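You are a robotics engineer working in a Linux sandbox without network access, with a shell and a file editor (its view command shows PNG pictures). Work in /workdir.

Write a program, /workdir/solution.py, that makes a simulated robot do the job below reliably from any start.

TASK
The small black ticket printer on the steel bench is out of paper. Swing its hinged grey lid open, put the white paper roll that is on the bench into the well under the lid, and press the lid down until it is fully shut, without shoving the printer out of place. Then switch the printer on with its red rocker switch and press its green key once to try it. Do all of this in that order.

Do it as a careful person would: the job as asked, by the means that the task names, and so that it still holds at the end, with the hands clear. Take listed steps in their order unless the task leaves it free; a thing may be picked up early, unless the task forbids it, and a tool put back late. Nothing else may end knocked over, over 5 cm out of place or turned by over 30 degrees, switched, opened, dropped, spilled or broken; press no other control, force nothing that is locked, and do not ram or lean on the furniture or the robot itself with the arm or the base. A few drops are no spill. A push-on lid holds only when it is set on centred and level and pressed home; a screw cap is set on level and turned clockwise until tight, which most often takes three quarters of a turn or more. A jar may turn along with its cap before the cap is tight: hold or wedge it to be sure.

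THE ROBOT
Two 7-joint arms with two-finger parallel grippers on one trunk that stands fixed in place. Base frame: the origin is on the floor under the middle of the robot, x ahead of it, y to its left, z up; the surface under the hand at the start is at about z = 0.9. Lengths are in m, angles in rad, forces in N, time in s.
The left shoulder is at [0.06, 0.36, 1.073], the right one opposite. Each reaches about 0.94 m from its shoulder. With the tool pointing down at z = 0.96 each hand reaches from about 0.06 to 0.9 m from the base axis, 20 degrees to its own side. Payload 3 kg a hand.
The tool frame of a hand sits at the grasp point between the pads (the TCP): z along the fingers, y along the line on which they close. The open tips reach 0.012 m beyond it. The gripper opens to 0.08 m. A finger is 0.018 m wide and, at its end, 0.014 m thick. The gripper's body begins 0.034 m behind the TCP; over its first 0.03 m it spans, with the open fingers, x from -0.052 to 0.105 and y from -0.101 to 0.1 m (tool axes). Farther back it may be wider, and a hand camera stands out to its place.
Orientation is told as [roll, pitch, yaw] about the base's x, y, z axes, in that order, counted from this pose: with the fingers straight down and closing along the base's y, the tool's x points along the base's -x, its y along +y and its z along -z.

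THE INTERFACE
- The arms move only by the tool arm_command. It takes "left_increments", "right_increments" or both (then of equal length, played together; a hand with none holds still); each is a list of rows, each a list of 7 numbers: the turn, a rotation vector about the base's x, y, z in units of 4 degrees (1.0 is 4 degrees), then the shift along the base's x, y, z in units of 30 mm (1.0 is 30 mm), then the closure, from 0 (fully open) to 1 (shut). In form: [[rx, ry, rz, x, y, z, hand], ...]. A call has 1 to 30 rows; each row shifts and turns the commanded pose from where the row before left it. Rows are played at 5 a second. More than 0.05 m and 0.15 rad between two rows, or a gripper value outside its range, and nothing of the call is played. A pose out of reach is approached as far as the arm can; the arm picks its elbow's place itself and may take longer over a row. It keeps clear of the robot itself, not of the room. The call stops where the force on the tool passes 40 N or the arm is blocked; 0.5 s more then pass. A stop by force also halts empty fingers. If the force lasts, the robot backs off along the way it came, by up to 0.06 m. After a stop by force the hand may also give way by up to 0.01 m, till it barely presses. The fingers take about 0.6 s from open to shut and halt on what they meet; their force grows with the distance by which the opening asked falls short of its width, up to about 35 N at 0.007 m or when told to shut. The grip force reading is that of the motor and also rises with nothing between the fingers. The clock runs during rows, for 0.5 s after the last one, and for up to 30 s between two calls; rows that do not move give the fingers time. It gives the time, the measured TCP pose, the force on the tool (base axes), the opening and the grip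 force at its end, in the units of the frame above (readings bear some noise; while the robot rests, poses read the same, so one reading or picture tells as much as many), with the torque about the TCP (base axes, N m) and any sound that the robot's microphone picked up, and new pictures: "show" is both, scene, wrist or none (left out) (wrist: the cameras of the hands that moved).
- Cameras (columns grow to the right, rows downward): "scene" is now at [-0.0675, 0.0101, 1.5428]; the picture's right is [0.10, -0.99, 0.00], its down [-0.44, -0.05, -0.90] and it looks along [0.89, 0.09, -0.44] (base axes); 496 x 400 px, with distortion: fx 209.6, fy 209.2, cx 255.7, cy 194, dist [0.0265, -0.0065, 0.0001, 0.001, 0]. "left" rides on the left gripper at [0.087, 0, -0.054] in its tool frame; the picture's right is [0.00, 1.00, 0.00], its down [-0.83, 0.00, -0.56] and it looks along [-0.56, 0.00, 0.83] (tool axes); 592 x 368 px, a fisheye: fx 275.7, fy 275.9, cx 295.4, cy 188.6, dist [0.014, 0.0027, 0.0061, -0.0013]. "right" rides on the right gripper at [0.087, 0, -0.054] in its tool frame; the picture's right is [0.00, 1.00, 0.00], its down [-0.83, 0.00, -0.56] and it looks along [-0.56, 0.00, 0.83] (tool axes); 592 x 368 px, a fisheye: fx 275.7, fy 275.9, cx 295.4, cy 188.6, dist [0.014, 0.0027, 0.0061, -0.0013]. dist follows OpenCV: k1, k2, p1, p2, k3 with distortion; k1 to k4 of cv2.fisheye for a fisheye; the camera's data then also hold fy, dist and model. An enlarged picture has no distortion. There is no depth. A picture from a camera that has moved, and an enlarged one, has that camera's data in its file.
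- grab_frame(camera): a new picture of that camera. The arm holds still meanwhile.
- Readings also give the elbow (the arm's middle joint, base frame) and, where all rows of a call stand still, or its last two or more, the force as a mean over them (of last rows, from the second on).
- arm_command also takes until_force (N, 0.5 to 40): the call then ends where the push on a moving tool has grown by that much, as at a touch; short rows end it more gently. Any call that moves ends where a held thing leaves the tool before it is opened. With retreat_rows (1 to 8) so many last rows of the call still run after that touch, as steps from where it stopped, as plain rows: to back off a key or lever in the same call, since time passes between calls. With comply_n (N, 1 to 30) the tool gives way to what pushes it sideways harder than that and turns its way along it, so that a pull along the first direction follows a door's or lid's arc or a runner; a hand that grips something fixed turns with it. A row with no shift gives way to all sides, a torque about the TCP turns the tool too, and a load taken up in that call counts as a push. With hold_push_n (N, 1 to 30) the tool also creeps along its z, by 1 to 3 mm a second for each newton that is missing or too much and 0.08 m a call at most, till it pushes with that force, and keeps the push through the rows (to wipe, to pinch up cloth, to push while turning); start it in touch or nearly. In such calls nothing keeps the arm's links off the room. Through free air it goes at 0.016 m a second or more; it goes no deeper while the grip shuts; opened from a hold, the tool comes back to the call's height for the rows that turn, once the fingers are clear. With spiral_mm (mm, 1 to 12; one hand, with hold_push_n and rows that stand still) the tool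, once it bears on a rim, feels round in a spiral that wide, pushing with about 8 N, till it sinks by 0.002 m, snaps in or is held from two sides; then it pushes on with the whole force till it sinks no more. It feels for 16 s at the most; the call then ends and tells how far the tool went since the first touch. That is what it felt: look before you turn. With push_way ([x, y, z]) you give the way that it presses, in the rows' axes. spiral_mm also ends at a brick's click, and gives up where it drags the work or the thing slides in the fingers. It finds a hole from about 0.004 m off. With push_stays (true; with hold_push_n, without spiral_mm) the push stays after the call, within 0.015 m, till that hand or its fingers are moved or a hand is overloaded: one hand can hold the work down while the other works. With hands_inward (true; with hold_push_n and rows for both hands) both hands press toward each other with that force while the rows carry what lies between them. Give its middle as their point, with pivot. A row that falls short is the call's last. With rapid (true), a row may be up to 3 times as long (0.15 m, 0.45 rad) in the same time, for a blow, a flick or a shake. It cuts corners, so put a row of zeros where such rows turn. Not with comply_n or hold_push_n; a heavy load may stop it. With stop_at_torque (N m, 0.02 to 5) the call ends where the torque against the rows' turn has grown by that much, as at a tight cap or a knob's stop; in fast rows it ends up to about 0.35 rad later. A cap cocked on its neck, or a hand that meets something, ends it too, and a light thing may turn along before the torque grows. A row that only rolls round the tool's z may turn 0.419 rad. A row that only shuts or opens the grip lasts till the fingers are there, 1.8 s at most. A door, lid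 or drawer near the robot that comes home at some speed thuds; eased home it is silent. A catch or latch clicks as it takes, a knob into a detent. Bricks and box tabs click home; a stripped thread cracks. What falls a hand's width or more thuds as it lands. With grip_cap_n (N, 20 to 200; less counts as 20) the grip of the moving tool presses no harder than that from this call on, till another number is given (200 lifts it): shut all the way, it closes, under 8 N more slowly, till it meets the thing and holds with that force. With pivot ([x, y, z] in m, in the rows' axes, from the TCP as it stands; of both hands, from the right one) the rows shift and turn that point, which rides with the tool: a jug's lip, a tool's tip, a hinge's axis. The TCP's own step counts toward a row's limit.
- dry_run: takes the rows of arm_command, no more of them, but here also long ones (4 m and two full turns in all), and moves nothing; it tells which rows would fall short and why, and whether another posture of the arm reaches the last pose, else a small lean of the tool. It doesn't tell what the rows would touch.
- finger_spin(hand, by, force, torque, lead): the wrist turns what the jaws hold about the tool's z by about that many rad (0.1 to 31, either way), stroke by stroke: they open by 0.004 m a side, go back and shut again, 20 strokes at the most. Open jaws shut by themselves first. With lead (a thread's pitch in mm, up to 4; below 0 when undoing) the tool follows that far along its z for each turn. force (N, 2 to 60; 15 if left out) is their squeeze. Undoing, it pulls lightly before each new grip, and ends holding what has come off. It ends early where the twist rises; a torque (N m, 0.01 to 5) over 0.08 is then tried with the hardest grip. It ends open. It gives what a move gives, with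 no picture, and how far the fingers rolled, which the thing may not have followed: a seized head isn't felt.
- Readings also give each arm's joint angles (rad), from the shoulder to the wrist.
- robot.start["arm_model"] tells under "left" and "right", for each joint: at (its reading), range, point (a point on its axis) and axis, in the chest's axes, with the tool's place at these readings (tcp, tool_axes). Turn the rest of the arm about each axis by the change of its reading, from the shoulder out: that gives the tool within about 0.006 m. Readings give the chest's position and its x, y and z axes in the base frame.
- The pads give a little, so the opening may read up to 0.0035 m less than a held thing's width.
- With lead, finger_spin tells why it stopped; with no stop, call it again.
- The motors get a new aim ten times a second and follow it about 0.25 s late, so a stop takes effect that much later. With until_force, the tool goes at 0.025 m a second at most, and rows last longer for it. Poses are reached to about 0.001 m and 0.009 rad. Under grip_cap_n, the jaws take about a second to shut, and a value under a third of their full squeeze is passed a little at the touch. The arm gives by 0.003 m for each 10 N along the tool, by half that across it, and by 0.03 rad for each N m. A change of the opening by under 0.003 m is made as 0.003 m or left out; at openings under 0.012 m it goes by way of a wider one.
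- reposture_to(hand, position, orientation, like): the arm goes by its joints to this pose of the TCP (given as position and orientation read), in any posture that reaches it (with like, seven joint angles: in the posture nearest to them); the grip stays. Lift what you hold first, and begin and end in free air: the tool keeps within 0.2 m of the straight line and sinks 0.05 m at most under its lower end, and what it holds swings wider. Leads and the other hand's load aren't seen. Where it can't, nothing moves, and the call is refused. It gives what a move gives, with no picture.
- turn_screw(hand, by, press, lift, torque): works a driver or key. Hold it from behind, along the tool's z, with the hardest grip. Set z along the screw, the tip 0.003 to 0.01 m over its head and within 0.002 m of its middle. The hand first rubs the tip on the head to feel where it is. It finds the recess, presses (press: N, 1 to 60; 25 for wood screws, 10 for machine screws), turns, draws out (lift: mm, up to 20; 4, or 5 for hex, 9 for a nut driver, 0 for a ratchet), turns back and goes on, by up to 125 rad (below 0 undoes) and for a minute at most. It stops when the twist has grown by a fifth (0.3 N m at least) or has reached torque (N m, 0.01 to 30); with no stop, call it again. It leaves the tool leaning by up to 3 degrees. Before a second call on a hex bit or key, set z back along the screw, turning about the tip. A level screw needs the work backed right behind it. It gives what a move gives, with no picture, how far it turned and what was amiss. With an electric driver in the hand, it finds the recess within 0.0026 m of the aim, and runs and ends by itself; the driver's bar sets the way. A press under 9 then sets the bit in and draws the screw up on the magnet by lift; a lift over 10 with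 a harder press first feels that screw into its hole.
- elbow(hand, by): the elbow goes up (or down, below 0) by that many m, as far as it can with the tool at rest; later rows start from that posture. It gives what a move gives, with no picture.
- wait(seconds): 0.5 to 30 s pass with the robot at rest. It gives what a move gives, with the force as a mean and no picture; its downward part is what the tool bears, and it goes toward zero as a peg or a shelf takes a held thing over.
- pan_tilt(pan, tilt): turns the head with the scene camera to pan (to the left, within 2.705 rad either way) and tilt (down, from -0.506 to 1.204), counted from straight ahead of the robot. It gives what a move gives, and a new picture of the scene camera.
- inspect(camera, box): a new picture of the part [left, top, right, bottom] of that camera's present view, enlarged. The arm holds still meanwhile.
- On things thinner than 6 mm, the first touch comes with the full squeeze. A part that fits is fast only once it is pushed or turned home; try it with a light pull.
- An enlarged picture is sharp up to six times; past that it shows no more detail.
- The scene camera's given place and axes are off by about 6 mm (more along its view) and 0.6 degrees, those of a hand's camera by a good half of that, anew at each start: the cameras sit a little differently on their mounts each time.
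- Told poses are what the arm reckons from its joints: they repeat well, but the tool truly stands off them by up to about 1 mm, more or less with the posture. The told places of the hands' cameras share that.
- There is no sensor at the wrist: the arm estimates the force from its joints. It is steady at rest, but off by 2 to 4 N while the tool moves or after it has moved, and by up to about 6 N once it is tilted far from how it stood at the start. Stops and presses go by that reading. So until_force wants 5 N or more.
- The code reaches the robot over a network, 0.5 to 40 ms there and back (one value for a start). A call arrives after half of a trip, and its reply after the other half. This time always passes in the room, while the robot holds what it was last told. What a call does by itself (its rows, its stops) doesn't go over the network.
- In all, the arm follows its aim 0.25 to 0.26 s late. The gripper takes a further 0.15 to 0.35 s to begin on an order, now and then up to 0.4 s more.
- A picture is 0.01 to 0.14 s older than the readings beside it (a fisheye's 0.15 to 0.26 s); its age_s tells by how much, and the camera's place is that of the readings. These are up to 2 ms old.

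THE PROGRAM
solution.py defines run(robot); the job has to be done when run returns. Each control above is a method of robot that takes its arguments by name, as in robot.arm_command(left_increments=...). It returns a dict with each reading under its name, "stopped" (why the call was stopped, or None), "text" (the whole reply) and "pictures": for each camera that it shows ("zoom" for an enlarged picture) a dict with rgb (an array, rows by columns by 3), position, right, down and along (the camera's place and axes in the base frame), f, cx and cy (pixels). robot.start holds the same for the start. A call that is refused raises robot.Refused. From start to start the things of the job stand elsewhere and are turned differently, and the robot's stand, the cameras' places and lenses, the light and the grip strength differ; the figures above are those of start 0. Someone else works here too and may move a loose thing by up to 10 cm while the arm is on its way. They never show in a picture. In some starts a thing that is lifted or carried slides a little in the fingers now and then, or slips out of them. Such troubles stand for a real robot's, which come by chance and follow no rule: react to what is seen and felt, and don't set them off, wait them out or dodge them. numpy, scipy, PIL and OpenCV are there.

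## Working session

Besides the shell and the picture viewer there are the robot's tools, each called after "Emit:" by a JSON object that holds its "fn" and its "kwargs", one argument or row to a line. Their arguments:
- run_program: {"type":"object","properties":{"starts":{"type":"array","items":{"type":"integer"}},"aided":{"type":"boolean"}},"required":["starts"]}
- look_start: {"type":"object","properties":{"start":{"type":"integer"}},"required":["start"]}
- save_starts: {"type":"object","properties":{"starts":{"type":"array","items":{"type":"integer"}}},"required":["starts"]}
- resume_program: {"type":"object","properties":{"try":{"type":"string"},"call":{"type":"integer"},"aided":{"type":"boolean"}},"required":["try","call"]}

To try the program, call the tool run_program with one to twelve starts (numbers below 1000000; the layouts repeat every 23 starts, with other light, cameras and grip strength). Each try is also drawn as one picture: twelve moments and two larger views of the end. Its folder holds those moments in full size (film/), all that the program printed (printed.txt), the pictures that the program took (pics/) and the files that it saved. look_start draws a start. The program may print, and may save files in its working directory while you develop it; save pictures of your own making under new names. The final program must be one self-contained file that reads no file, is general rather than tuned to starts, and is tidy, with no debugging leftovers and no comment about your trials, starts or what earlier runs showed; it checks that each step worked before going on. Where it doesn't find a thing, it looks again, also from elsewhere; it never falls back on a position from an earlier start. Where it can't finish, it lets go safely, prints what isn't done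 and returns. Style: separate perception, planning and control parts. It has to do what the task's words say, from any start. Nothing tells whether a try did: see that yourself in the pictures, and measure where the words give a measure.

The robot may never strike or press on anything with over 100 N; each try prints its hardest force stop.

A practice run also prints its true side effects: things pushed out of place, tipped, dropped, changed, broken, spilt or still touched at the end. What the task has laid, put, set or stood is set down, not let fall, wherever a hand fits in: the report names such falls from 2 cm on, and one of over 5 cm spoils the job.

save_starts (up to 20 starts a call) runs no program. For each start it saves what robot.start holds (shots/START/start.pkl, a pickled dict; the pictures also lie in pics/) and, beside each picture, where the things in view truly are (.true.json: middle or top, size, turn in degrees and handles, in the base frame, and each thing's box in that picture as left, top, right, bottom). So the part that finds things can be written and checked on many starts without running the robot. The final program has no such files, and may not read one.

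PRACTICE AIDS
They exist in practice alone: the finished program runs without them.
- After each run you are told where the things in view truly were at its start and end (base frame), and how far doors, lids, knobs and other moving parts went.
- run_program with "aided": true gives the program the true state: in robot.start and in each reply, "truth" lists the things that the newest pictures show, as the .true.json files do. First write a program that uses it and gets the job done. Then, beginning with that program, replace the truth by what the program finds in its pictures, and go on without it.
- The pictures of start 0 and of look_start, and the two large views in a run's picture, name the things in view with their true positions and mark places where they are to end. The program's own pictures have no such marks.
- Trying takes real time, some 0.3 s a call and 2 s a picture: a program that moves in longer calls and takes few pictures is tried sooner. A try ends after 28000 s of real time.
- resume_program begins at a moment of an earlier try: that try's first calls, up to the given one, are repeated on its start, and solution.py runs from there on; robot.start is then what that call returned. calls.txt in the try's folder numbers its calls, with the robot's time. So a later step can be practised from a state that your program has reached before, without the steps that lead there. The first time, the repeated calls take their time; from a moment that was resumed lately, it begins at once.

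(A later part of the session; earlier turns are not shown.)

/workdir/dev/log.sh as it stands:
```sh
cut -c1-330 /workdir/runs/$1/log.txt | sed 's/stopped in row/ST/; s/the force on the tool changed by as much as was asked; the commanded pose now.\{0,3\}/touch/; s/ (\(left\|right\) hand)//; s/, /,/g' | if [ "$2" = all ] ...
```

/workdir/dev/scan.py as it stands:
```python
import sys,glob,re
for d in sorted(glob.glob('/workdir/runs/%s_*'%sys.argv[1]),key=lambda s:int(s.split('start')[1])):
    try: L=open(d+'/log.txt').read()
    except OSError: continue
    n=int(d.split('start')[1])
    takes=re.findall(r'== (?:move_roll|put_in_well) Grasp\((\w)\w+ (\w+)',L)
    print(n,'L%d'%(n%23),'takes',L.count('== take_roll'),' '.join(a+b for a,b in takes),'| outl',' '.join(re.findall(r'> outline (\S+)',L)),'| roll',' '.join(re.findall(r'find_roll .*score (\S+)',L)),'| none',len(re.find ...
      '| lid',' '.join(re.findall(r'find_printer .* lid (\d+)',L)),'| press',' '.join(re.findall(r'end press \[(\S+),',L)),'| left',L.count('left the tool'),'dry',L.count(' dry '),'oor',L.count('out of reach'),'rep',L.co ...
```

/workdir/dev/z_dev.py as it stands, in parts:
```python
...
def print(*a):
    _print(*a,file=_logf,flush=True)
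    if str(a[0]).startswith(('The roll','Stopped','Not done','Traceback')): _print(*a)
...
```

Emit:
{"fn": "run_program", "kwargs": {
  "starts": [0,2,3,4,5,9,14,17,20],
  "aided": true
}}

```text
start 0: the program ran to its end; ended at 140 s after 103 calls; force stops 1, the hardest at 40 N; side effects: none; picture: runs/020_start0/film.png
truly, at the start (base frame, m): printer lid middle [0.78, -0.16, 0.979], turned to -0.0 degrees (shut 0.0, open 100.0); ticket paper roll middle [0.538, 0.011, 0.93], turned -85.0 degrees; printer power switch middle [0.684, -0.125, 0.975], turned to 8.0 degrees (shut 8.0, open -8.0); green print key middle [0.684, -0.19, 0.974], slid to -0.0 (shut 0.0, open 0.004); measuring jug middle [0.57, 0.235, 0.972], turned -110.0 degrees; ticket printer middle [0.747, -0.16, 0.937], turned -90.0 degrees
truly, at the end (base frame, m): printer lid middle [0.782, -0.159, 0.979], turned to -0.0 degrees (shut 0.0, open 100.0); ticket paper roll middle [0.791, -0.157, 0.938], turned -180.0 degrees; printer power switch middle [0.686, -0.124, 0.975], turned to -8.0 degrees (shut 8.0, open -8.0); green print key middle [0.685, -0.189, 0.974], slid to -0.0 (shut 0.0, open 0.004); measuring jug middle [0.57, 0.235, 0.972], turned -110.0 degrees; pine disinfectant bottle middle [0.695, 0.39, 0.934], turned 74.0 degrees; microfibre cloth middle [0.342, 0.513, 0.903], its own corners [[0.231, 0.628, 0.903], [0.226, 0.41, 0.904], [0.446, 0.403, 0.903], [0.451, 0.621, 0.904]], 100% lying open; pine disinfectant bottle middle [0.709, 0.461, 0.934], turned -106.0 degrees
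truly, parts that move: printer lid turns from 0 (shut) to 100 (open) degrees: -0 at the start, -0 to 98.7 on the way, -0 at the end; printer power switch turns from 8 (shut) to -8 (open) degrees: 8 at the start, -8 to 8 on the way, -8 at the end; green print key slides from 0 (shut) to 4 (open) mm: -0 at the start, -0 to 4 on the way, -0 at the end; price checker switch turns from 8 (shut) to -8 (open) degrees: -8 at the start, -8 to -8 on the way, -8 at the end
The roll is loaded, the printer is on, and it has printed a ticket.

start 2: the program ran to its end; ended at 160 s after 118 calls; force stops 0; side effects: none; picture: runs/020_start2/film.png
truly, at the start (base frame, m): printer lid middle [0.78, -0.11, 0.979], turned to -0.0 degrees (shut 0.0, open 100.0); ticket paper roll middle [0.654, 0.125, 0.93], turned -17.0 degrees; printer roll well top [0.785, -0.11, 0.911], turned -90.0 degrees; printer power switch middle [0.684, -0.075, 0.975], turned to 8.0 degrees (shut 8.0, open -8.0); green print key middle [0.684, -0.14, 0.974], slid to -0.0 (shut 0.0, open 0.004); measuring jug middle [0.57, 0.285, 0.972], turned -110.0 degrees; ticket printer middle [0.747, -0.11, 0.937], turned -90.0 degrees
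truly, at the end (base frame, m): printer lid middle [0.782, -0.111, 0.979], turned to -0.0 degrees (shut 0.0, open 100.0); ticket paper roll middle [0.788, -0.111, 0.938], turned 179.0 degrees; printer power switch middle [0.686, -0.076, 0.975], turned to -8.0 degrees (shut 8.0, open -8.0); green print key middle [0.685, -0.141, 0.974], slid to -0.0 (shut 0.0, open 0.004); measuring jug middle [0.57, 0.285, 0.972], turned -110.0 degrees; pine disinfectant bottle middle [0.695, 0.44, 0.934], turned 74.0 degrees
truly, parts that move: printer lid turns from 0 (shut) to 100 (open) degrees: -0 at the start, -0 to 97.7 on the way, -0 at the end; printer power switch turns from 8 (shut) to -8 (open) degrees: 8 at the start, -8 to 8 on the way, -8 at the end; green print key slides from 0 (shut) to 4 (open) mm: -0 at the start, -0 to 4 on the way, -0 at the end; price checker switch turns from 8 (shut) to -8 (open) degrees: -8 at the start, -8 to -8 on the way, -8 at the end
The roll is loaded, the printer is on, and it has printed a ticket.

start 3: the program ran to its end; ended at 161 s after 124 calls; force stops 0; side effects: none; picture: runs/020_start3/film.png
truly, at the start (base frame, m): printer lid middle [0.78, -0.16, 0.979], turned to -0.0 degrees (shut 0.0, open 100.0); ticket paper roll middle [0.768, 0.011, 0.93], turned 27.0 degrees; printer power switch middle [0.684, -0.125, 0.975], turned to 8.0 degrees (shut 8.0, open -8.0); green print key middle [0.684, -0.19, 0.974], slid to -0.0 (shut 0.0, open 0.004); measuring jug middle [0.57, 0.235, 0.972], turned -110.0 degrees
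truly, at the end (base frame, m): printer lid middle [0.781, -0.159, 0.979], turned to -0.0 degrees (shut 0.0, open 100.0); ticket paper roll middle [0.785, -0.158, 0.938], turned 0.0 degrees; printer power switch middle [0.685, -0.125, 0.975], turned to -8.0 degrees (shut 8.0, open -8.0); green print key middle [0.685, -0.19, 0.974], slid to -0.0 (shut 0.0, open 0.004); measuring jug middle [0.57, 0.235, 0.972], turned -110.0 degrees; pine disinfectant bottle middle [0.695, 0.389, 0.934], turned 74.0 degrees; microfibre cloth middle [0.342, 0.513, 0.903], its own corners [[0.232, 0.627, 0.903], [0.226, 0.41, 0.904], [0.446, 0.403, 0.903], [0.451, 0.621, 0.904]], 100% lying open; pine disinfectant bottle middle [0.709, 0.461, 0.934], turned -106.0 degrees
truly, parts that move: printer lid turns from 0 (shut) to 100 (open) degrees: -0 at the start, -0 to 97 on the way, -0 at the end; printer power switch turns from 8 (shut) to -8 (open) degrees: 8 at the start, -8 to 8 on the way, -8 at the end; green print key slides from 0 (shut) to 4 (open) mm: -0 at the start, -0 to 4 on the way, -0 at the end; price checker switch turns from 8 (shut) to -8 (open) degrees: -8 at the start, -8 to -8 on the way, -8 at the end
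The roll is loaded, the printer is on, and it has printed a ticket.

start 4: the program ran to its end; ended at 141 s after 103 calls; force stops 0; side effects: roll was dropped, not set down; ticket paper roll was let fall 8 cm into its place; picture: runs/020_start4/film.png
truly, at the start (base frame, m): printer lid middle [0.78, -0.16, 0.979], turned to -0.0 degrees (shut 0.0, open 100.0); ticket paper roll middle [0.726, 0.071, 0.93], turned -170.0 degrees; printer roll well top [0.785, -0.16, 0.911], turned -90.0 degrees; printer power switch middle [0.684, -0.125, 0.975], turned to 8.0 degrees (shut 8.0, open -8.0); green print key middle [0.684, -0.19, 0.974], slid to -0.0 (shut 0.0, open 0.004); measuring jug middle [0.57, 0.235, 0.972], turned -110.0 degrees; ticket printer middle [0.747, -0.16, 0.937], turned -90.0 degrees
truly, at the end (base frame, m): printer lid middle [0.78, -0.16, 0.979], turned to -0.0 degrees (shut 0.0, open 100.0); ticket paper roll middle [0.786, -0.159, 0.938], turned 179.0 degrees; printer power switch middle [0.684, -0.124, 0.975], turned to -8.0 degrees (shut 8.0, open -8.0); green print key middle [0.684, -0.189, 0.974], slid to -0.0 (shut 0.0, open 0.004); measuring jug middle [0.57, 0.235, 0.972], turned -110.0 degrees; pine disinfectant bottle middle [0.695, 0.39, 0.934], turned 74.0 degrees; microfibre cloth middle [0.342, 0.513, 0.903], its own corners [[0.231, 0.628, 0.903], [0.226, 0.41, 0.904], [0.446, 0.403, 0.903], [0.451, 0.621, 0.904]], 100% lying open; pine disinfectant bottle middle [0.709, 0.461, 0.934], turned -106.0 degrees
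truly, parts that move: printer lid turns from 0 (shut) to 100 (open) degrees: -0 at the start, -0 to 97.4 on the way, -0 at the end; printer power switch turns from 8 (shut) to -8 (open) degrees: 8 at the start, -8 to 8 on the way, -8 at the end; green print key slides from 0 (shut) to 4 (open) mm: -0 at the start, -0 to 4 on the way, -0 at the end; price checker switch turns from 8 (shut) to -8 (open) degrees: -8 at the start, -8 to -8 on the way, -8 at the end
The roll is loaded, the printer is on, and it has printed a ticket.

start 5: the program ran to its end; ended at 204 s after 145 calls; force stops 0; side effects: none; picture: runs/020_start5/film.png
truly, at the start (base frame, m): printer lid middle [0.78, -0.16, 0.979], turned to -0.0 degrees (shut 0.0, open 100.0); ticket paper roll middle [0.787, 0.077, 0.93], turned 55.0 degrees; printer power switch middle [0.684, -0.125, 0.975], turned to 8.0 degrees (shut 8.0, open -8.0); green print key middle [0.684, -0.19, 0.974], slid to -0.0 (shut 0.0, open 0.004); measuring jug middle [0.57, 0.235, 0.972], turned -110.0 degrees; price checker switch middle [0.947, 0.205, 1.12], turned to -8.0 degrees (shut 8.0, open -8.0); pine disinfectant bottle middle [0.695, 0.389, 0.934], turned 74.0 degrees; cream cap middle [0.882, 0.41, 1.079], turned -116.0 degrees; ticket printer middle [0.747, -0.16, 0.937], turned -90.0 degrees; ticket printer plug middle [0.969, -0.31, 1.06], turned -90.0 degrees
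truly, at the end (base frame, m): printer lid middle [0.781, -0.16, 0.979], turned to -0.0 degrees (shut 0.0, open 100.0); ticket paper roll middle [0.787, -0.158, 0.938], turned -180.0 degrees; printer power switch middle [0.685, -0.125, 0.975], turned to -8.0 degrees (shut 8.0, open -8.0); green print key middle [0.685, -0.19, 0.974], slid to -0.0 (shut 0.0, open 0.004); measuring jug middle [0.57, 0.235, 0.972], turned -110.0 degrees; pine disinfectant bottle middle [0.695, 0.389, 0.934], turned 74.0 degrees; microfibre cloth middle [0.342, 0.513, 0.903], its own corners [[0.232, 0.627, 0.903], [0.226, 0.41, 0.904], [0.446, 0.403, 0.903], [0.451, 0.621, 0.904]], 100% lying open; pine disinfectant bottle middle [0.709, 0.461, 0.934], turned -106.0 degrees
truly, parts that move: printer lid turns from 0 (shut) to 100 (open) degrees: -0 at the start, -0 to 97.2 on the way, -0 at the end; printer power switch turns from 8 (shut) to -8 (open) degrees: 8 at the start, -8 to 8 on the way, -8 at the end; green print key slides from 0 (shut) to 4 (open) mm: -0 at the start, -0 to 4 on the way, -0 at the end; price checker switch turns from 8 (shut) to -8 (open) degrees: -8 at the start, -8 to -8 on the way, -8 at the end
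The roll is loaded, the printer is on, and it has printed a ticket.

start 9: the program ran to its end; ended at 170 s after 121 calls; force stops 0; side effects: none; picture: runs/020_start9/film.png
truly, at the start (base frame, m): printer lid middle [0.78, -0.06, 0.979], turned to -0.0 degrees (shut 0.0, open 100.0); ticket paper roll middle [0.648, 0.085, 0.93], turned 109.0 degrees; printer power switch middle [0.684, -0.025, 0.975], turned to 8.0 degrees (shut 8.0, open -8.0); green print key middle [0.684, -0.09, 0.974], slid to -0.0 (shut 0.0, open 0.004); measuring jug middle [0.57, 0.335, 0.972], turned -110.0 degrees; ticket printer middle [0.747, -0.06, 0.937], turned -90.0 degrees; price checker switch middle [0.947, 0.305, 1.12], turned to -8.0 degrees (shut 8.0, open -8.0); pine disinfectant bottle middle [0.695, 0.49, 0.934], turned 74.0 degrees
truly, at the end (base frame, m): printer lid middle [0.782, -0.064, 0.979], turned to -0.0 degrees (shut 0.0, open 100.0); ticket paper roll middle [0.788, -0.066, 0.938], turned -2.0 degrees; printer power switch middle [0.687, -0.026, 0.975], turned to -8.0 degrees (shut 8.0, open -8.0); green print key middle [0.685, -0.091, 0.974], slid to -0.0 (shut 0.0, open 0.004); measuring jug middle [0.57, 0.335, 0.972], turned -110.0 degrees; pine disinfectant bottle middle [0.695, 0.49, 0.934], turned 74.0 degrees
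truly, parts that move: printer lid turns from 0 (shut) to 100 (open) degrees: -0 at the start, -0 to 98.1 on the way, -0 at the end; printer power switch turns from 8 (shut) to -8 (open) degrees: 8 at the start, -8 to 8 on the way, -8 at the end; green print key slides from 0 (shut) to 4 (open) mm: -0 at the start, -0 to 4 on the way, -0 at the end; price checker switch turns from 8 (shut) to -8 (open) degrees: -8 at the start, -8 to -8 on the way, -8 at the end
The roll is loaded, the printer is on, and it has printed a ticket.

start 14: the program ran to its end; ended at 142 s after 103 calls; force stops 0; side effects: none; picture: runs/020_start14/film.png
truly, at the start (base frame, m): printer lid middle [0.78, -0.06, 0.979], turned to -0.0 degrees (shut 0.0, open 100.0); ticket paper roll middle [0.581, 0.018, 0.93], turned 19.0 degrees; printer power switch middle [0.684, -0.025, 0.975], turned to 8.0 degrees (shut 8.0, open -8.0); green print key middle [0.684, -0.09, 0.974], slid to -0.0 (shut 0.0, open 0.004); measuring jug middle [0.57, 0.335, 0.972], turned -110.0 degrees
truly, at the end (base frame, m): printer lid middle [0.782, -0.062, 0.979], turned to -0.0 degrees (shut 0.0, open 100.0); ticket paper roll middle [0.785, -0.063, 0.938], turned -1.0 degrees; printer power switch middle [0.686, -0.026, 0.975], turned to -8.0 degrees (shut 8.0, open -8.0); green print key middle [0.685, -0.091, 0.974], slid to -0.0 (shut 0.0, open 0.004); measuring jug middle [0.57, 0.335, 0.972], turned -110.0 degrees; pine disinfectant bottle middle [0.695, 0.489, 0.934], turned 74.0 degrees
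truly, parts that move: printer lid turns from 0 (shut) to 100 (open) degrees: -0 at the start, -0 to 96.5 on the way, -0 at the end; printer power switch turns from 8 (shut) to -8 (open) degrees: 8 at the start, -8 to 8 on the way, -8 at the end; green print key slides from 0 (shut) to 4 (open) mm: -0 at the start, -0 to 4 on the way, -0 at the end; price checker switch turns from 8 (shut) to -8 (open) degrees: -8 at the start, -8 to -8 on the way, -8 at the end
The roll is loaded, the printer is on, and it has printed a ticket.

start 17: the program ran to its end; ended at 183 s after 140 calls; force stops 0; side effects: none; picture: runs/020_start17/film.png
truly, at the start (base frame, m): printer lid middle [0.78, -0.11, 0.979], turned to -0.0 degrees (shut 0.0, open 100.0); ticket paper roll middle [0.541, 0.073, 0.93], turned -156.0 degrees; printer power switch middle [0.684, -0.075, 0.975], turned to 8.0 degrees (shut 8.0, open -8.0); green print key middle [0.684, -0.14, 0.974], slid to -0.0 (shut 0.0, open 0.004); measuring jug middle [0.57, 0.285, 0.972], turned -110.0 degrees
truly, at the end (base frame, m): printer lid middle [0.782, -0.111, 0.979], turned to -0.0 degrees (shut 0.0, open 100.0); ticket paper roll middle [0.784, -0.112, 0.938], turned -179.0 degrees; printer power switch middle [0.685, -0.079, 0.975], turned to -8.0 degrees (shut 8.0, open -8.0); green print key middle [0.686, -0.144, 0.974], slid to -0.0 (shut 0.0, open 0.004); measuring jug middle [0.57, 0.285, 0.972], turned -110.0 degrees; pine disinfectant bottle middle [0.695, 0.439, 0.934], turned 74.0 degrees
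truly, parts that move: printer lid turns from 0 (shut) to 100 (open) degrees: -0 at the start, -0 to 100 on the way, -0 at the end; printer power switch turns from 8 (shut) to -8 (open) degrees: 8 at the start, -8 to 8 on the way, -8 at the end; green print key slides from 0 (shut) to 4 (open) mm: -0 at the start, -0 to 4 on the way, -0 at the end; price checker switch turns from 8 (shut) to -8 (open) degrees: -8 at the start, -8 to -8 on the way, -8 at the end
The roll is loaded, the printer is on, and it has printed a ticket.

start 20: the program ran to its end; ended at 200 s after 144 calls; force stops 0; side effects: none; picture: runs/020_start20/film.png
truly, at the start (base frame, m): printer lid middle [0.78, -0.16, 0.979], turned to -0.0 degrees (shut 0.0, open 100.0); ticket paper roll middle [0.536, 0.066, 0.93], turned -123.0 degrees; printer power switch middle [0.684, -0.125, 0.975], turned to 8.0 degrees (shut 8.0, open -8.0); green print key middle [0.684, -0.19, 0.974], slid to -0.0 (shut 0.0, open 0.004); measuring jug middle [0.57, 0.235, 0.972], turned -110.0 degrees; price checker switch middle [0.947, 0.205, 1.12], turned to -8.0 degrees (shut 8.0, open -8.0)
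truly, at the end (base frame, m): printer lid middle [0.781, -0.161, 0.979], turned to -0.0 degrees (shut 0.0, open 100.0); ticket paper roll middle [0.787, -0.162, 0.938], turned 180.0 degrees; printer power switch middle [0.685, -0.126, 0.975], turned to -8.0 degrees (shut 8.0, open -8.0); green print key middle [0.685, -0.191, 0.974], slid to -0.0 (shut 0.0, open 0.004); measuring jug middle [0.574, 0.242, 0.972], turned -109.0 degrees; pine disinfectant bottle middle [0.695, 0.389, 0.934], turned 74.0 degrees; microfibre cloth middle [0.342, 0.513, 0.903], its own corners [[0.232, 0.627, 0.903], [0.226, 0.41, 0.904], [0.446, 0.403, 0.903], [0.451, 0.621, 0.904]], 100% lying open; pine disinfectant bottle middle [0.709, 0.461, 0.934], turned -106.0 degrees
truly, parts that move: printer lid turns from 0 (shut) to 100 (open) degrees: -0 at the start, -0 to 98.3 on the way, -0 at the end; printer power switch turns from 8 (shut) to -8 (open) degrees: 8 at the start, -8 to 8 on the way, -8 at the end; green print key slides from 0 (shut) to 4 (open) mm: -0 at the start, -0 to 4 on the way, -0 at the end; price checker switch turns from 8 (shut) to -8 (open) degrees: -8 at the start, -8 to -8 on the way, -8 at the end
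The roll is loaded, the printer is on, and it has printed a ticket.
```

```bash
cd /workdir && bash dev/log.sh 020_start0 all | sed -n 14,40p; echo ......; bash dev/log.sh 020_start20 | grep -v "^== \(open\|swing\|press\)" | cut -c1-220 | head -50
```

```text
  #7 grab_frame right
> find_roll Roll(0.5363 0.0118 standing floor 0.900) score 1.21
> plan_grasp Grasp(right lay [0.533,0.012,0.945] [0,-41,0] open 0.080) 
  #9 arm r3 t10 p[0.5004,0.0121,0.9821] o[0,-41,0] F[-2,0,0] w0.0800 sw8 q[2.3,-1.4,0.6,1.8]  
  #10 grab_frame right
> outline 0.98
  #11 arm r12 t13 p[0.5336,0.0121,0.9455] o[0,-41,0] F[-3,0,1] w0.0800 sw15 q[2.2,-1.5,0.6,1.9]  
  #12 arm r1 t15 p[0.5337,0.012,0.9455] o[0,-41,0] F[-3,0,1] w0.0531 sw15 q[2.2,-1.5,0.6,1.9]  
== end take_roll Grasp(right lay [0.533,0.012,0.945] [0,-41,0] open 0.080)
== move_roll Grasp(right lay [0.533,0.012,0.945] [0,-41,0] open 0.080)
  #13 arm r4 t17 p[0.5332,0.0121,0.9753] o[0,-41,0] F[-2,1,-2] w0.0531 sw12 q[2.2,-1.4,0.6,1.8]   TRUE roll=([0.538,0.011,0.96],-85.0,0)
  #15 arm r10 t20 p[0.5271,-0.0113,0.9635] o[0,4,-45] F[0,0,-1] w0.0531 sw25 q[2.0,-0.4,0.9,1.7]   TRUE roll=([0.522,-0.007,0.95],-131.0,45)
!! FAULT slip
  #16 arm r1 t20 p[0.5272,-0.0115,0.9636] o[0,4,-45] F[0,0,0] w0.0653 sw25 q[2.0,-0.4,0.9,1.7]   TRUE roll=([0.538,-0.031,0.927],-140.0,90)
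  #17 arm r2 t21 p[0.5272,-0.0115,0.9635] o[0,4,-45] F[0,0,0] w0.0653 sw25 q[2.0,-0.4,0.9,1.7]  
  #18 arm r1 t23 p[0.5277,-0.011,0.9671] o[0,4,-45] F[0,0,5] w0.0000 sw25 q[2.0,-0.4,0.9,1.7]   TRUE roll=([0.542,-0.027,0.927],-140.0,90)
  #19 arm r1 t25 p[0.5276,-0.0109,0.9673] o[0,4,-45] F[0,0,-2] w0.0800 sw25 q[2.0,-0.4,0.9,1.7]   TRUE roll=([0.544,-0.025,0.927],-140.0,90)
  #20 arm r6 t27 p[0.5294,-0.0142,1.039] o[0,4,-45] F[-1,0,-2] w0.0800 sw21 q[2.0,-0.3,1.1,1.6]  
  #21 grab_frame right
> find_roll Roll(0.5423 -0.0230 lying 130 floor 0.900) score 1.25
> plan_grasp Grasp(right load [0.54,-0.025,0.947] [0,-8,40] open 0.080) 
== open_lid
  #23 arm r8 t30 p[0.7338,-0.1586,1.1349] o[0,-10,0] F[-1,0,0] w0.0800 sw36 q[1.4,-0.7,1.3,0.6]  
  #24 grab_frame right
> find_printer Printer(0.7460 -0.1589 yaw 0.7 lid 0) support 0.97
  #25 arm r1 t31 p[0.7338,-0.1588,1.1352] o[0,-10,0] F[-1,-1,0] w0.0659 sw36 q[1.4,-0.7,1.3,0.6]  
  #27 arm r4 t32 p[0.7088,-0.1591,1.0257] o[0,-28,1] F[-1,0,0] w0.0659 sw25 q[1.9,-1.0,0.6,1.0]  
......
 TRUE lid=-0.0 roll=([0.536,0.066,0.93],-123.0,0) sw=8.0 key=-0.0 jug=([0.57,0.235,0.972],-110.0,0)
!! PLAN 20 ('stand',0)
== survey
> find_printer Printer(0.7476 -0.1623 yaw -0.1 lid 0) support 0.80
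> find_roll Roll(0.5355 0.0639 standing floor 0.900) score 1.23
> map_bench Bench(0.98 -0.39 0.69) 
!! FAULT stand
  #6 arm r10 t8 p[0.7359,-0.1623,1.1352] o[0,-10,0] F[0,-2,-2] w0.0800 sw5 q[1.4,-0.1,1.2,0.4]   TRUE prn=([0.747,-0.16,0.937],-90.0,0)
> find_printer Printer(0.7461 -0.1612 yaw 0.4 lid 0) support 0.96
  #13 arm r17 t20 p[0.7628,-0.1607,1.07] o[0,-18,0] F[1,2,-5] w0.0437 sw5 q[1.6,-0.2,0.8,0.4]   TRUE lid=40.0
  #14 arm r17 t23 p[0.8367,-0.1608,1.105] o[1,-18,0] F[0,-1,-2] w0.0437 sw7 q[1.1,-0.2,1.1,0.3]   TRUE lid=78.7 prn=([0.747,-0.161,0.937],-90.0,0)
  #15 arm r1 t25 p[0.8371,-0.1608,1.105] o[0,-18,1] F[0,1,-2] w0.0658 sw7 q[1.1,-0.2,1.1,0.3]   TRUE lid=79.1
  #20 arm r24 t34 p[0.8449,-0.161,1.0759] o[0,-35,1] F[0,-1,-3] w0.0000 sw4 q[1.4,-0.4,0.6,0.5]   TRUE lid=97.4
> find_printer Printer(0.7474 -0.1615 yaw -0.1 lid 96) support 1.00
  #28 arm r14 t45 p[0.5347,0.0626,0.9544] o[0,-8,0] F[0,-1,0] w0.0800 sw7 q[1.9,-0.3,0.8,0.9]   TRUE jug=([0.574,0.242,0.972],-109.0,0)
  #29 arm r1 t47 p[0.5346,0.0623,0.9533] o[0,-8,0] F[-1,-1,0] w0.0527 sw7 q[1.9,-0.3,0.8,0.9]   TRUE roll=([0.536,0.062,0.93],-124.0,0)
== put_in_well Grasp(right shift [0.535,0.064,0.954] [0,-8,0] open 0.080)
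  #30 arm r4 t48 p[0.5351,0.0628,0.9836] o[0,-8,0] F[0,0,-4] w0.0527 sw7 q[1.9,-0.3,0.8,0.9]   TRUE roll=([0.536,0.063,0.96],-124.0,0)
  #32 arm r9 t51 p[0.7448,-0.0377,1.0416] o[0,-8,0] F[-2,-2,-2] w0.0527 sw9 q[1.3,-0.2,1.1,0.6]   TRUE roll=([0.746,-0.038,1.018],-124.0,0)
  #33 arm r15 t54 p[0.7847,-0.1632,0.9792] o[0,-8,0] F[0,-1,-2] w0.0527 sw8 q[1.4,-0.2,1.0,0.4]   TRUE roll=([0.786,-0.163,0.956],-124.0,0)
== set_down right [0.785,-0.162,0.962,0.0,-0.14,-0.001]
  #34 arm r8 t56 p[0.7848,-0.163,0.9643] o[0,-8,0] F[0,0,-1] w0.0527 sw7 q[1.4,-0.2,0.9,0.4] ST 7: touch TRUE roll=([0.786,-0.163,0.941],-124.0,0)
> find_printer Printer(0.7473 -0.1613 yaw -0.1 lid 96) support 1.00
  #44 arm r23 t71 p[0.8456,-0.1615,1.0761] o[0,-35,0] F[0,-3,-4] w0.0000 sw5 q[1.4,-0.4,0.6,0.5]   TRUE lid=97.9
> find_printer Printer(0.7468 -0.1616 yaw -0.0 lid 96) support 1.00
== load_roll
== search_roll
> find_printer Printer(0.7472 -0.1618 yaw -0.1 lid 96) support 1.00
> find_roll Roll(0.7859 -0.1645 standing floor 0.911) score 1.18
> plan_grasp Grasp(right shift [0.779,-0.16,0.965] [0,-8,-35] open 0.066) 
== take_roll Grasp(right shift [0.779,-0.16,0.965] [0,-8,-35] open 0.066)
> find_roll Roll(0.7868 -0.1641 standing floor 0.911) score 0.98
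> plan_grasp Grasp(right shift [0.78,-0.16,0.965] [0,-8,-35] open 0.066) 
> outline 0.87
  #61 arm r1 t87 p[0.7804,-0.1596,0.965] o[0,-8,-35] F[0,-1,-3] w0.0535 sw4 q[1.4,-0.2,1.0,1.0]   TRUE roll=([0.786,-0.164,0.941],-124.0,0)
== move_roll Grasp(right shift [0.78,-0.16,0.965] [0,-8,-35] open 0.066)
  #62 arm r7 t89 p[0.7797,-0.1602,1.0503] o[0,-8,-35] F[-1,-2,-3] w0.0535 sw4 q[1.2,-0.2,1.2,1.0]   TRUE roll=([0.786,-0.164,1.026],-124.0,0)
  #64 arm r12 t92 p[0.5324,-0.0363,0.9765] o[0,-8,-35] F[0,-2,-1] w0.0535 sw3 q[2.1,-0.2,0.8,1.4]   TRUE roll=([0.538,-0.04,0.952],-124.0,0)
== set_down right [0.533,-0.035,0.954,0.0,-0.14,-0.611]
  #65 arm r9 t94 p[0.5332,-0.0353,0.9539] o[0,-8,-35] F[1,-2,1] w0.0535 sw3 q[2.1,-0.3,0.8,1.4] ST 8: touch TRUE roll=([0.539,-0.039,0.93],-124.0,0)
  #66 arm r1 t96 p[0.5329,-0.0363,0.9539] o[0,-8,-35] F[0,-2,0] w0.0800 sw3 q[2.1,-0.3,0.8,1.4]   TRUE roll=([0.538,-0.04,0.93],-124.0,0)
> find_roll Roll(0.5381 -0.0402 standing floor 0.900) score 1.25
> plan_grasp Grasp(right lay [0.535,-0.04,0.945] [0,-41,0] open 0.080) 
== take_roll Grasp(right lay [0.535,-0.04,0.945] [0,-41,0] open 0.080)
> find_roll Roll(0.5367 -0.0415 standing floor 0.900) score 1.23
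> plan_grasp Grasp(right lay [0.534,-0.041,0.945] [0,-41,0] open 0.080) 
> outline 0.94
  #76 arm r1 t107 p[0.5334,-0.042,0.945] o[0,-41,0] F[1,-1,-3] w0.0527 sw3 q[2.3,-1.5,0.4,1.9]   TRUE roll=([0.539,-0.042,0.93],-124.0,0)
== move_roll Grasp(right lay [0.534,-0.041,0.945] [0,-41,0] open 0.080)
  #77 arm r4 t108 p[0.5332,-0.0429,0.9743] o[0,-41,0] F[0,-3,-5] w0.0527 sw2 q[2.3,-1.4,0.4,1.8]   TRUE roll=([0.538,-0.043,0.959],-124.0,0)
```

```bash
cd /workdir && grep -n -i "stop" runs/020_start0/log.txt | cut -c1-300; sed -n 14,24p runs/020_start0/calls.txt | cut -c1-250; for s in 2 3 5 9 14 17; do echo "--- $s"; bash dev/log.sh 020_start$s | grep -A9 "FAULT" | cut -c1-200; done
```

```text
74:  #55 arm r8 t78 p[0.7822, -0.1578, 0.9588] o[0, -8, 1] F[0, 1, 0] w0.0598 sw37 q[1.4, -0.8, 1.1, 0.6] stopped in row 7 (right hand): the force on the tool changed by as much as was asked; the commanded pose now l  TRUE roll=([0.784, -0.159, 0.938], -180.0, 90)
103:  #79 arm r8 t114 p[0.7513, -0.1576, 0.9956] o[0, -15, 1] F[-2, 1, 1] w0.0237 sw31 q[1.6, -0.8, 0.9, 0.7] stopped in row 8 (right hand): the force on the tool changed by as much as was asked; the commanded pose now l 
114:  #88 arm r7 t124 p[0.6936, -0.105, 0.99] o[0, 10, 1] F[0, 0, 0] w0.0235 sw38 q[1.4, -0.5, 1.4, 0.6] stopped in row 7 (right hand): the force on the tool passed its limit at 40 N (the readings are from after the heard: click TRUE sw=-8.0
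14 17.0 s dry_run
15 19.5 s arm_command
16 20.4 s arm_command
17 21.4 s arm_command
18 23.1 s arm_command
19 24.9 s arm_command
20 26.6 s arm_command
21 26.6 s grab_frame
22 27.4 s dry_run
23 29.5 s arm_command
24 29.5 s grab_frame
--- 2
!! FAULT slip
  #16 arm r1 t20 p[0.6334,0.1033,1.0015] o[0,-27,50] F[1,1,0] w0.0653 sw-2 q[1.8,0.2,0.4,-0.4]   TRUE roll=([0.625,0.094,0.93],-43.0,0)
> find_roll Roll(0.6264 0.0940 standing floor 0.900) score 1.20
> plan_grasp Grasp(right lay [0.626,0.091,0.945] [0,-41,75] open 0.080) 
== take_roll Grasp(right lay [0.626,0.091,0.945] [0,-41,75] open 0.080)
> find_roll Roll(0.6262 0.0933 standing floor 0.900) score 1.06
> plan_grasp Grasp(right lay [0.625,0.09,0.945] [0,-41,75] open 0.080) 
> outline 0.93
  #29 arm r1 t34 p[0.6238,0.091,0.9451] o[0,-41,75] F[1,0,1] w0.0531 sw6 q[1.8,1.0,0.4,-1.5]   TRUE roll=([0.624,0.095,0.93],-43.0,0)
== move_roll Grasp(right lay [0.625,0.09,0.945] [0,-41,75] open 0.080)
--- 3
!! FAULT slip
  #52 arm r1 t74 p[0.6283,-0.0325,1.0069] o[0,-8,0] F[0,-1,1] w0.0718 sw13 q[1.8,-0.4,0.9,0.8]   TRUE roll=([0.633,-0.033,0.927],0.0,90)
== search_roll
> find_printer Printer(0.7461 -0.1597 yaw 0.5 lid 94) support 0.99
> find_roll None 
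> find_roll Roll(0.6311 -0.0309 lying 89 floor 0.900) score 1.14
> plan_grasp Grasp(right load [0.624,-0.031,0.946] [0,-20,-1] open 0.080) 
== take_roll Grasp(right load [0.624,-0.031,0.946] [0,-20,-1] open 0.080)
> find_roll Roll(0.6316 -0.0314 lying 90 floor 0.900) score 0.99
> plan_grasp Grasp(right load [0.625,-0.031,0.946] [0,-20,0] open 0.080) 
--- 5
!! FAULT slip
  #53 arm r1 t80 p[0.7602,-0.0916,1.0396] o[0,-8,0] F[1,0,1] w0.0717 sw15 q[1.3,-0.3,1.1,0.5]   TRUE roll=([0.764,-0.058,0.93],-34.0,0)
== search_roll
> find_printer Printer(0.7471 -0.1597 yaw 0.0 lid 94) support 0.99
> find_roll None 
> find_roll Roll(0.7628 -0.0583 standing floor 0.900) score 1.13
> plan_grasp Grasp(left lay [0.762,-0.055,0.945] [0,-41,-75] open 0.080) 
== take_roll Grasp(left lay [0.762,-0.055,0.945] [0,-41,-75] open 0.080)
> find_roll Roll(0.7649 -0.0560 standing floor 0.900) score 1.16
> plan_grasp Grasp(left lay [0.764,-0.053,0.945] [0,-41,-75] open 0.080) 
--- 9
!! FAULT slip
  #29 arm r1 t42 p[0.7547,-0.0628,1.0637] o[0,-28,-1] F[0,0,-1] w0.0558 sw25 q[1.6,-0.9,0.8,0.9]  heard: click TRUE lid=-0.0
> find_printer Printer(0.7480 -0.0622 yaw -0.9 lid 0) support 0.97
== swing_lid [[0.727,-0.062,0.994,0.0,-0.489,-0.015]]
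  #48 arm r17 t72 p[0.7633,-0.0625,1.0717] o[0,-28,-1] F[1,0,-2] w0.0438 sw25 q[1.5,-0.8,0.9,0.9]   TRUE lid=40.2 prn=([0.748,-0.062,0.937],-91.0,0)
  #49 arm r17 t76 p[0.8373,-0.0643,1.106] o[0,-28,-1] F[1,0,-2] w0.0438 sw32 q[1.0,-0.8,1.1,0.7]   TRUE lid=78.9
  #55 arm r24 t86 p[0.846,-0.0642,1.0763] o[0,-35,-1] F[0,-1,-1] w0.0000 sw29 q[1.2,-0.9,0.9,0.8]   TRUE lid=97.4
> find_printer Printer(0.7492 -0.0635 yaw -1.6 lid 95) support 1.00
== load_roll
> plan_grasp Grasp(right load [0.518,0.061,0.947] [0,-8,1] open 0.080) 
--- 14
!! FAULT slip
  #67 arm r1 t103 p[0.7703,-0.0618,1.077] o[0,-28,0] F[-2,0,-1] w0.0556 sw29 q[1.5,-0.9,0.9,0.9]  heard: click TRUE lid=-0.0 roll=([0.785,-0.063,0.938],-1.0,90)
> find_printer Printer(0.7458 -0.0608 yaw -0.6 lid 0) support 0.94
== press [0.008,0.0,0.082] -0.2618 0.0050 14
> find_printer Printer(0.7467 -0.0620 yaw -0.6 lid 0) support 0.95
== switch_on
== press [-0.055,0.035,0.078] 0.1745 0.0030 11
  #88 arm r7 t126 p[0.695,-0.0073,0.9883] o[0,10,-1] F[1,1,6] w0.0238 sw43 q[1.1,-0.6,1.5,0.8]  heard: click TRUE sw=-8.0
> lettering_shows True 
== print_ticket
--- 17
!! FAULT crooked
== put_in_well Grasp(right load [0.516,0.019,0.947] [0,-8,0] open 0.080)
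  #49 arm r4 t71 p[0.5156,0.0196,0.9763] o[0,-8,0] F[0,3,0] w0.0597 sw26 q[2.1,-0.7,0.9,1.2]   TRUE roll=([0.519,0.02,0.956],-180.0,90)
  #51 arm r8 t73 p[0.7436,0.0139,1.0373] o[0,-8,45] F[2,3,0] w0.0597 sw49 q[1.1,-0.8,1.3,0.0]   TRUE roll=([0.746,0.017,1.017],-135.0,90)
  #52 arm r15 t76 p[0.7835,-0.1115,0.9757] o[0,-8,45] F[-2,-1,3] w0.0597 sw48 q[1.3,-0.8,1.2,-0.1]   TRUE lid=100.0 roll=([0.786,-0.108,0.956],-136.0,90) prn=([0.748,-0.112,0.937],-89.0,0)
== set_down right [0.783,-0.111,0.958,0.0,-0.14,0.782]
  #53 arm r8 t78 p[0.7832,-0.1106,0.9721] o[0,-8,44] F[-3,0,0] w0.0597 sw48 q[1.3,-0.8,1.2,-0.1] ST 3: touch TRUE roll=([0.785,-0.107,0.952],-136.0,90) prn=([0.748,-0.113,0.937],-88.0,0)
  #54 arm r1 t79 p[0.783,-0.111,0.9728] o[0,-8,45] F[-1,1,0] w0.0658 sw48 q[1.3,-0.8,1.2,-0.1]   TRUE roll=([0.784,-0.109,0.938],-135.0,90)
== search_roll
> find_printer Printer(0.7486 -0.1132 yaw 1.6 lid 98) support 0.99
```

```bash
cd /workdir && sed -n 100,124p runs/020_start0/log.txt | cut -c1-260; sed -n 84,92p runs/020_start0/calls.txt; python dev/scan.py 020 | cut -d'|' -f1,6
cat > solution.py <<'E'
import numpy as np
def run(robot):
    s=robot.start; g=1-0.024/0.08
    print(s['right_position'],s['right_orientation'])
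    r=robot.arm_command(right_increments=[[0,0,0,0,0,-0.004/.03,g]]*4)
    for i in range(14):
        r=robot.arm_command(right_increments=[[0,0,0,0,0,-0.0007/.03,g]])
        T={t['name']:t for t in r.get('truth',[])}
        print(round(0.016+.0007*(i+1),4),r['right_position'],r['right_force'],r['right_moment'],r['stopped'],'click' in r['text'],T.get('printer power switch',{}).get('now'),T.get('ticket printer',{}).get('centre'))
E
```

```text
== press [0.008, 0.0, 0.082] -0.2618 0.0050 14
  #76 arm r1 t110 p[0.7345, -0.158, 1.1346] o[0, -10, 1] F[0, 0, 0] w0.0237 sw32 q[1.4, -0.6, 1.3, 0.6]  
  #78 arm r5 t112 p[0.7516, -0.1579, 1.012] o[0, -15, 1] F[-1, 1, 0] w0.0237 sw31 q[1.6, -0.8, 0.9, 0.7]  
  #79 arm r8 t114 p[0.7513, -0.1576, 0.9956] o[0, -15, 1] F[-2, 1, 1] w0.0237 sw31 q[1.6, -0.8, 0.9, 0.7] stopped in row 8 (right hand): the force on the tool changed by as much as was asked; the commanded pose now l 
  #80 arm r3 t116 p[0.7526, -0.1568, 1.0177] o[0, -15, 1] F[-1, 1, -1] w0.0237 sw31 q[1.6, -0.7, 0.9, 0.7]  
== end press [0.0001, False]
  #81 arm r1 t117 p[0.7525, -0.1568, 1.0177] o[0, -15, 1] F[-2, 1, -1] w0.0798 sw31 q[1.6, -0.7, 0.9, 0.7]  
  #83 arm r4 t119 p[0.7353, -0.1577, 1.1351] o[0, -10, 1] F[-1, 1, 0] w0.0798 sw31 q[1.4, -0.6, 1.3, 0.6]  
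  #84 grab_frame right
> find_printer Printer(0.7469 -0.1574 yaw 1.1 lid 0) support 0.98
== switch_on
== press [-0.055, 0.035, 0.078] 0.1745 0.0030 11
  #85 arm r1 t120 p[0.7354, -0.1577, 1.1351] o[0, -10, 1] F[-1, 1, 0] w0.0235 sw31 q[1.4, -0.6, 1.3, 0.6]  
  #87 arm r5 t122 p[0.6931, -0.1039, 1.0086] o[0, 10, 1] F[1, -1, 0] w0.0235 sw38 q[1.3, -0.5, 1.5, 0.6]  
  #88 arm r7 t124 p[0.6936, -0.105, 0.99] o[0, 10, 1] F[0, 0, 0] w0.0235 sw38 q[1.4, -0.5, 1.4, 0.6] stopped in row 7 (right hand): the force on the tool passed its limit at 40 N (the readings are from after the heard: click TRUE sw=-8.0
  #89 arm r3 t125 p[0.6932, -0.1041, 1.0138] o[0, 10, 1] F[1, 0, -2] w0.0235 sw37 q[1.3, -0.5, 1.5, 0.6]  
== end press [-0.0004, True]
  #91 arm r5 t127 p[0.6471, -0.1591, 1.0393] o[0, -15, 1] F[-2, 2, 1] w0.0235 sw18 q[2.0, -0.5, 0.8, 0.7]  
  #92 wai r0 t128 p[0.6473, -0.159, 1.0393] o[0, -15, 1] F[-2, 1, 0] w0.0235 sw18 q[2.0, -0.5, 0.8, 0.7]  
  #93 grab_frame right
> lettering_shows True 
== print_ticket
== press [-0.063, -0.03, 0.078] 0.0000 0.0080 15
  #95 arm r4 t130 p[0.6853, -0.2077, 1.0088] o[0, 0, 1] F[-1, 1, 0] w0.0235 sw29 q[1.7, -0.5, 1.1, 0.5]  
  #96 arm r9 t132 p[0.6853, -0.2074, 0.9864] o[0, 0, 1] F[1, -1, 11] w0.0234 sw29 q[1.8, -0.6, 1.1, 0.6]  heard: click TRUE key=0.004
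84 118.6 s grab_frame
85 120.4 s arm_command
86 120.6 s dry_run
87 122.1 s arm_command
88 124.0 s arm_command
89 125.1 s arm_command
90 125.3 s dry_run
91 126.9 s arm_command
92 128.4 s wait
0 L0 takes 2 rlay rload | press 0.0001 -0.0004 -0.0031 
2 L2 takes 3 rlay rlay rload | press -0.0002 -0.0012 -0.0033 
3 L3 takes 3 rlay rload rload | press 0.0007 0.0003 -0.0025 
4 L4 takes 2 rlay rload | press 0.0005 -0.0005 -0.0029 
5 L5 takes 4 rlay rload llay rload | press -0.0004 -0.0010 -0.0034 
9 L9 takes 2 rlay rload | press 0.0000 -0.0009 -0.0031 
14 L14 takes 2 rlay rload | press -0.0014 -0.0021 -0.0041 
17 L17 takes 5 rlay rload rload | press -0.0002 -0.0012 -0.0032 
20 L20 takes 3 rshift rshift rlay rload | press -0.0003 -0.0010 -0.0034 
```

Emit:
{"fn": "resume_program", "kwargs": {
  "try": "020_start0",
  "call": 87,
  "aided": true
}}

```text
start 0: the program ran to its end; ended at 134 s after 15 calls; force stops 0; side effects: printer switch is still touched; picture: runs/021_start0/film.png
truly, at the start (base frame, m): printer lid middle [0.78, -0.16, 0.979], turned to -0.0 degrees (shut 0.0, open 100.0); ticket paper roll middle [0.538, 0.011, 0.93], turned -85.0 degrees; printer power switch middle [0.684, -0.125, 0.975], turned to 8.0 degrees (shut 8.0, open -8.0); green print key middle [0.684, -0.19, 0.974], slid to -0.0 (shut 0.0, open 0.004); measuring jug middle [0.57, 0.235, 0.972], turned -110.0 degrees; ticket printer middle [0.747, -0.16, 0.937], turned -90.0 degrees
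truly, at the end (base frame, m): printer lid middle [0.782, -0.159, 0.979], turned to -0.0 degrees (shut 0.0, open 100.0); ticket paper roll middle [0.791, -0.157, 0.938], turned -180.0 degrees; printer power switch middle [0.686, -0.124, 0.975], turned to -8.0 degrees (shut 8.0, open -8.0); green print key middle [0.685, -0.189, 0.974], slid to -0.0 (shut 0.0, open 0.004); ticket printer middle [0.748, -0.159, 0.937], turned -90.0 degrees; ticket printer cord middle [0.917, -0.266, 0.945]; ticket printer plug middle [0.969, -0.31, 1.06], turned -90.0 degrees; measuring jug middle [0.57, 0.235, 0.972], turned -110.0 degrees; pine disinfectant bottle middle [0.695, 0.39, 0.934], turned 74.0 degrees; price checker switch middle [0.947, 0.205, 1.12], turned to -8.0 degrees (shut 8.0, open -8.0); microfibre cloth middle [0.342, 0.513, 0.903], its own corners [[0.231, 0.628, 0.903], [0.226, 0.41, 0.904], [0.446, 0.403, 0.903], [0.451, 0.621, 0.904]], 100% lying open; pine disinfectant bottle middle [0.709, 0.461, 0.934], turned -106.0 degrees
truly, parts that move: printer lid turns from 0 (shut) to 100 (open) degrees: -0 at the start, -0 to 98.7 on the way, -0 at the end; printer power switch turns from 8 (shut) to -8 (open) degrees: 8 at the start, -8 to 8 on the way, -8 at the end; green print key slides from 0 (shut) to 4 (open) mm: -0 at the start, -0 to -0 on the way, -0 at the end; price checker switch turns from 8 (shut) to -8 (open) degrees: -8 at the start, -8 to -8 on the way, -8 at the end
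[0.693, -0.1039, 1.0086] [0.0, 0.178, 0.019]
0.0167 [0.6935, -0.1043, 0.9928] [1.0, 0.4, 1.9] [0.05, -0.23, -0.14] None False 4.4 [0.748, -0.159, 0.937]
0.0174 [0.6935, -0.1043, 0.9914] [1.1, 0.0, 0.7] [0.05, -0.14, -0.15] None False -1.3 [0.748, -0.159, 0.937]
0.0181 [0.6931, -0.1042, 0.9908] [1.7, 0.1, 0.6] [0.04, -0.13, -0.15] None True -8.0 [0.748, -0.159, 0.937]
0.0188 [0.693, -0.1043, 0.9899] [1.6, 0.9, 1.3] [-0.05, -0.09, -0.12] None False -8.0 [0.748, -0.159, 0.937]
0.0195 [0.693, -0.1043, 0.9899] [1.6, 0.9, 1.2] [-0.05, -0.1, -0.13] None False -8.0 [0.748, -0.159, 0.937]
0.0202 [0.693, -0.1043, 0.9899] [1.5, 0.8, 3.3] [-0.08, -0.09, -0.12] None False -8.0 [0.748, -0.159, 0.937]
0.0209 [0.693, -0.1042, 0.9898] [0.9, 0.6, 5.5] [-0.12, -0.11, -0.12] None False -8.0 [0.748, -0.159, 0.937]
0.0216 [0.693, -0.1042, 0.9898] [0.5, 0.2, 7.3] [-0.15, -0.09, -0.11] None False -8.0 [0.748, -0.159, 0.937]
0.0223 [0.693, -0.1042, 0.9898] [0.4, 0.3, 7.3] [-0.13, -0.1, -0.13] None False -8.0 [0.748, -0.159, 0.937]
0.023 [0.693, -0.1042, 0.9898] [-0.1, 0.0, 9.2] [-0.18, -0.11, -0.13] None False -8.0 [0.748, -0.159, 0.937]
0.0237 [0.693, -0.1041, 0.9898] [-0.6, -0.3, 11.2] [-0.2, -0.12, -0.13] None False -8.0 [0.748, -0.159, 0.937]
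0.0244 [0.693, -0.1041, 0.9898] [-0.7, -0.2, 11.2] [-0.21, -0.11, -0.13] None False -8.0 [0.748, -0.159, 0.937]
0.0251 [0.693, -0.1041, 0.9897] [-1.3, -0.5, 13.1] [-0.23, -0.12, -0.13] None False -8.0 [0.748, -0.159, 0.937]
0.0258 [0.693, -0.1041, 0.9897] [-1.6, -0.7, 14.9] [-0.27, -0.13, -0.16] None False -8.0 [0.748, -0.159, 0.937]
```

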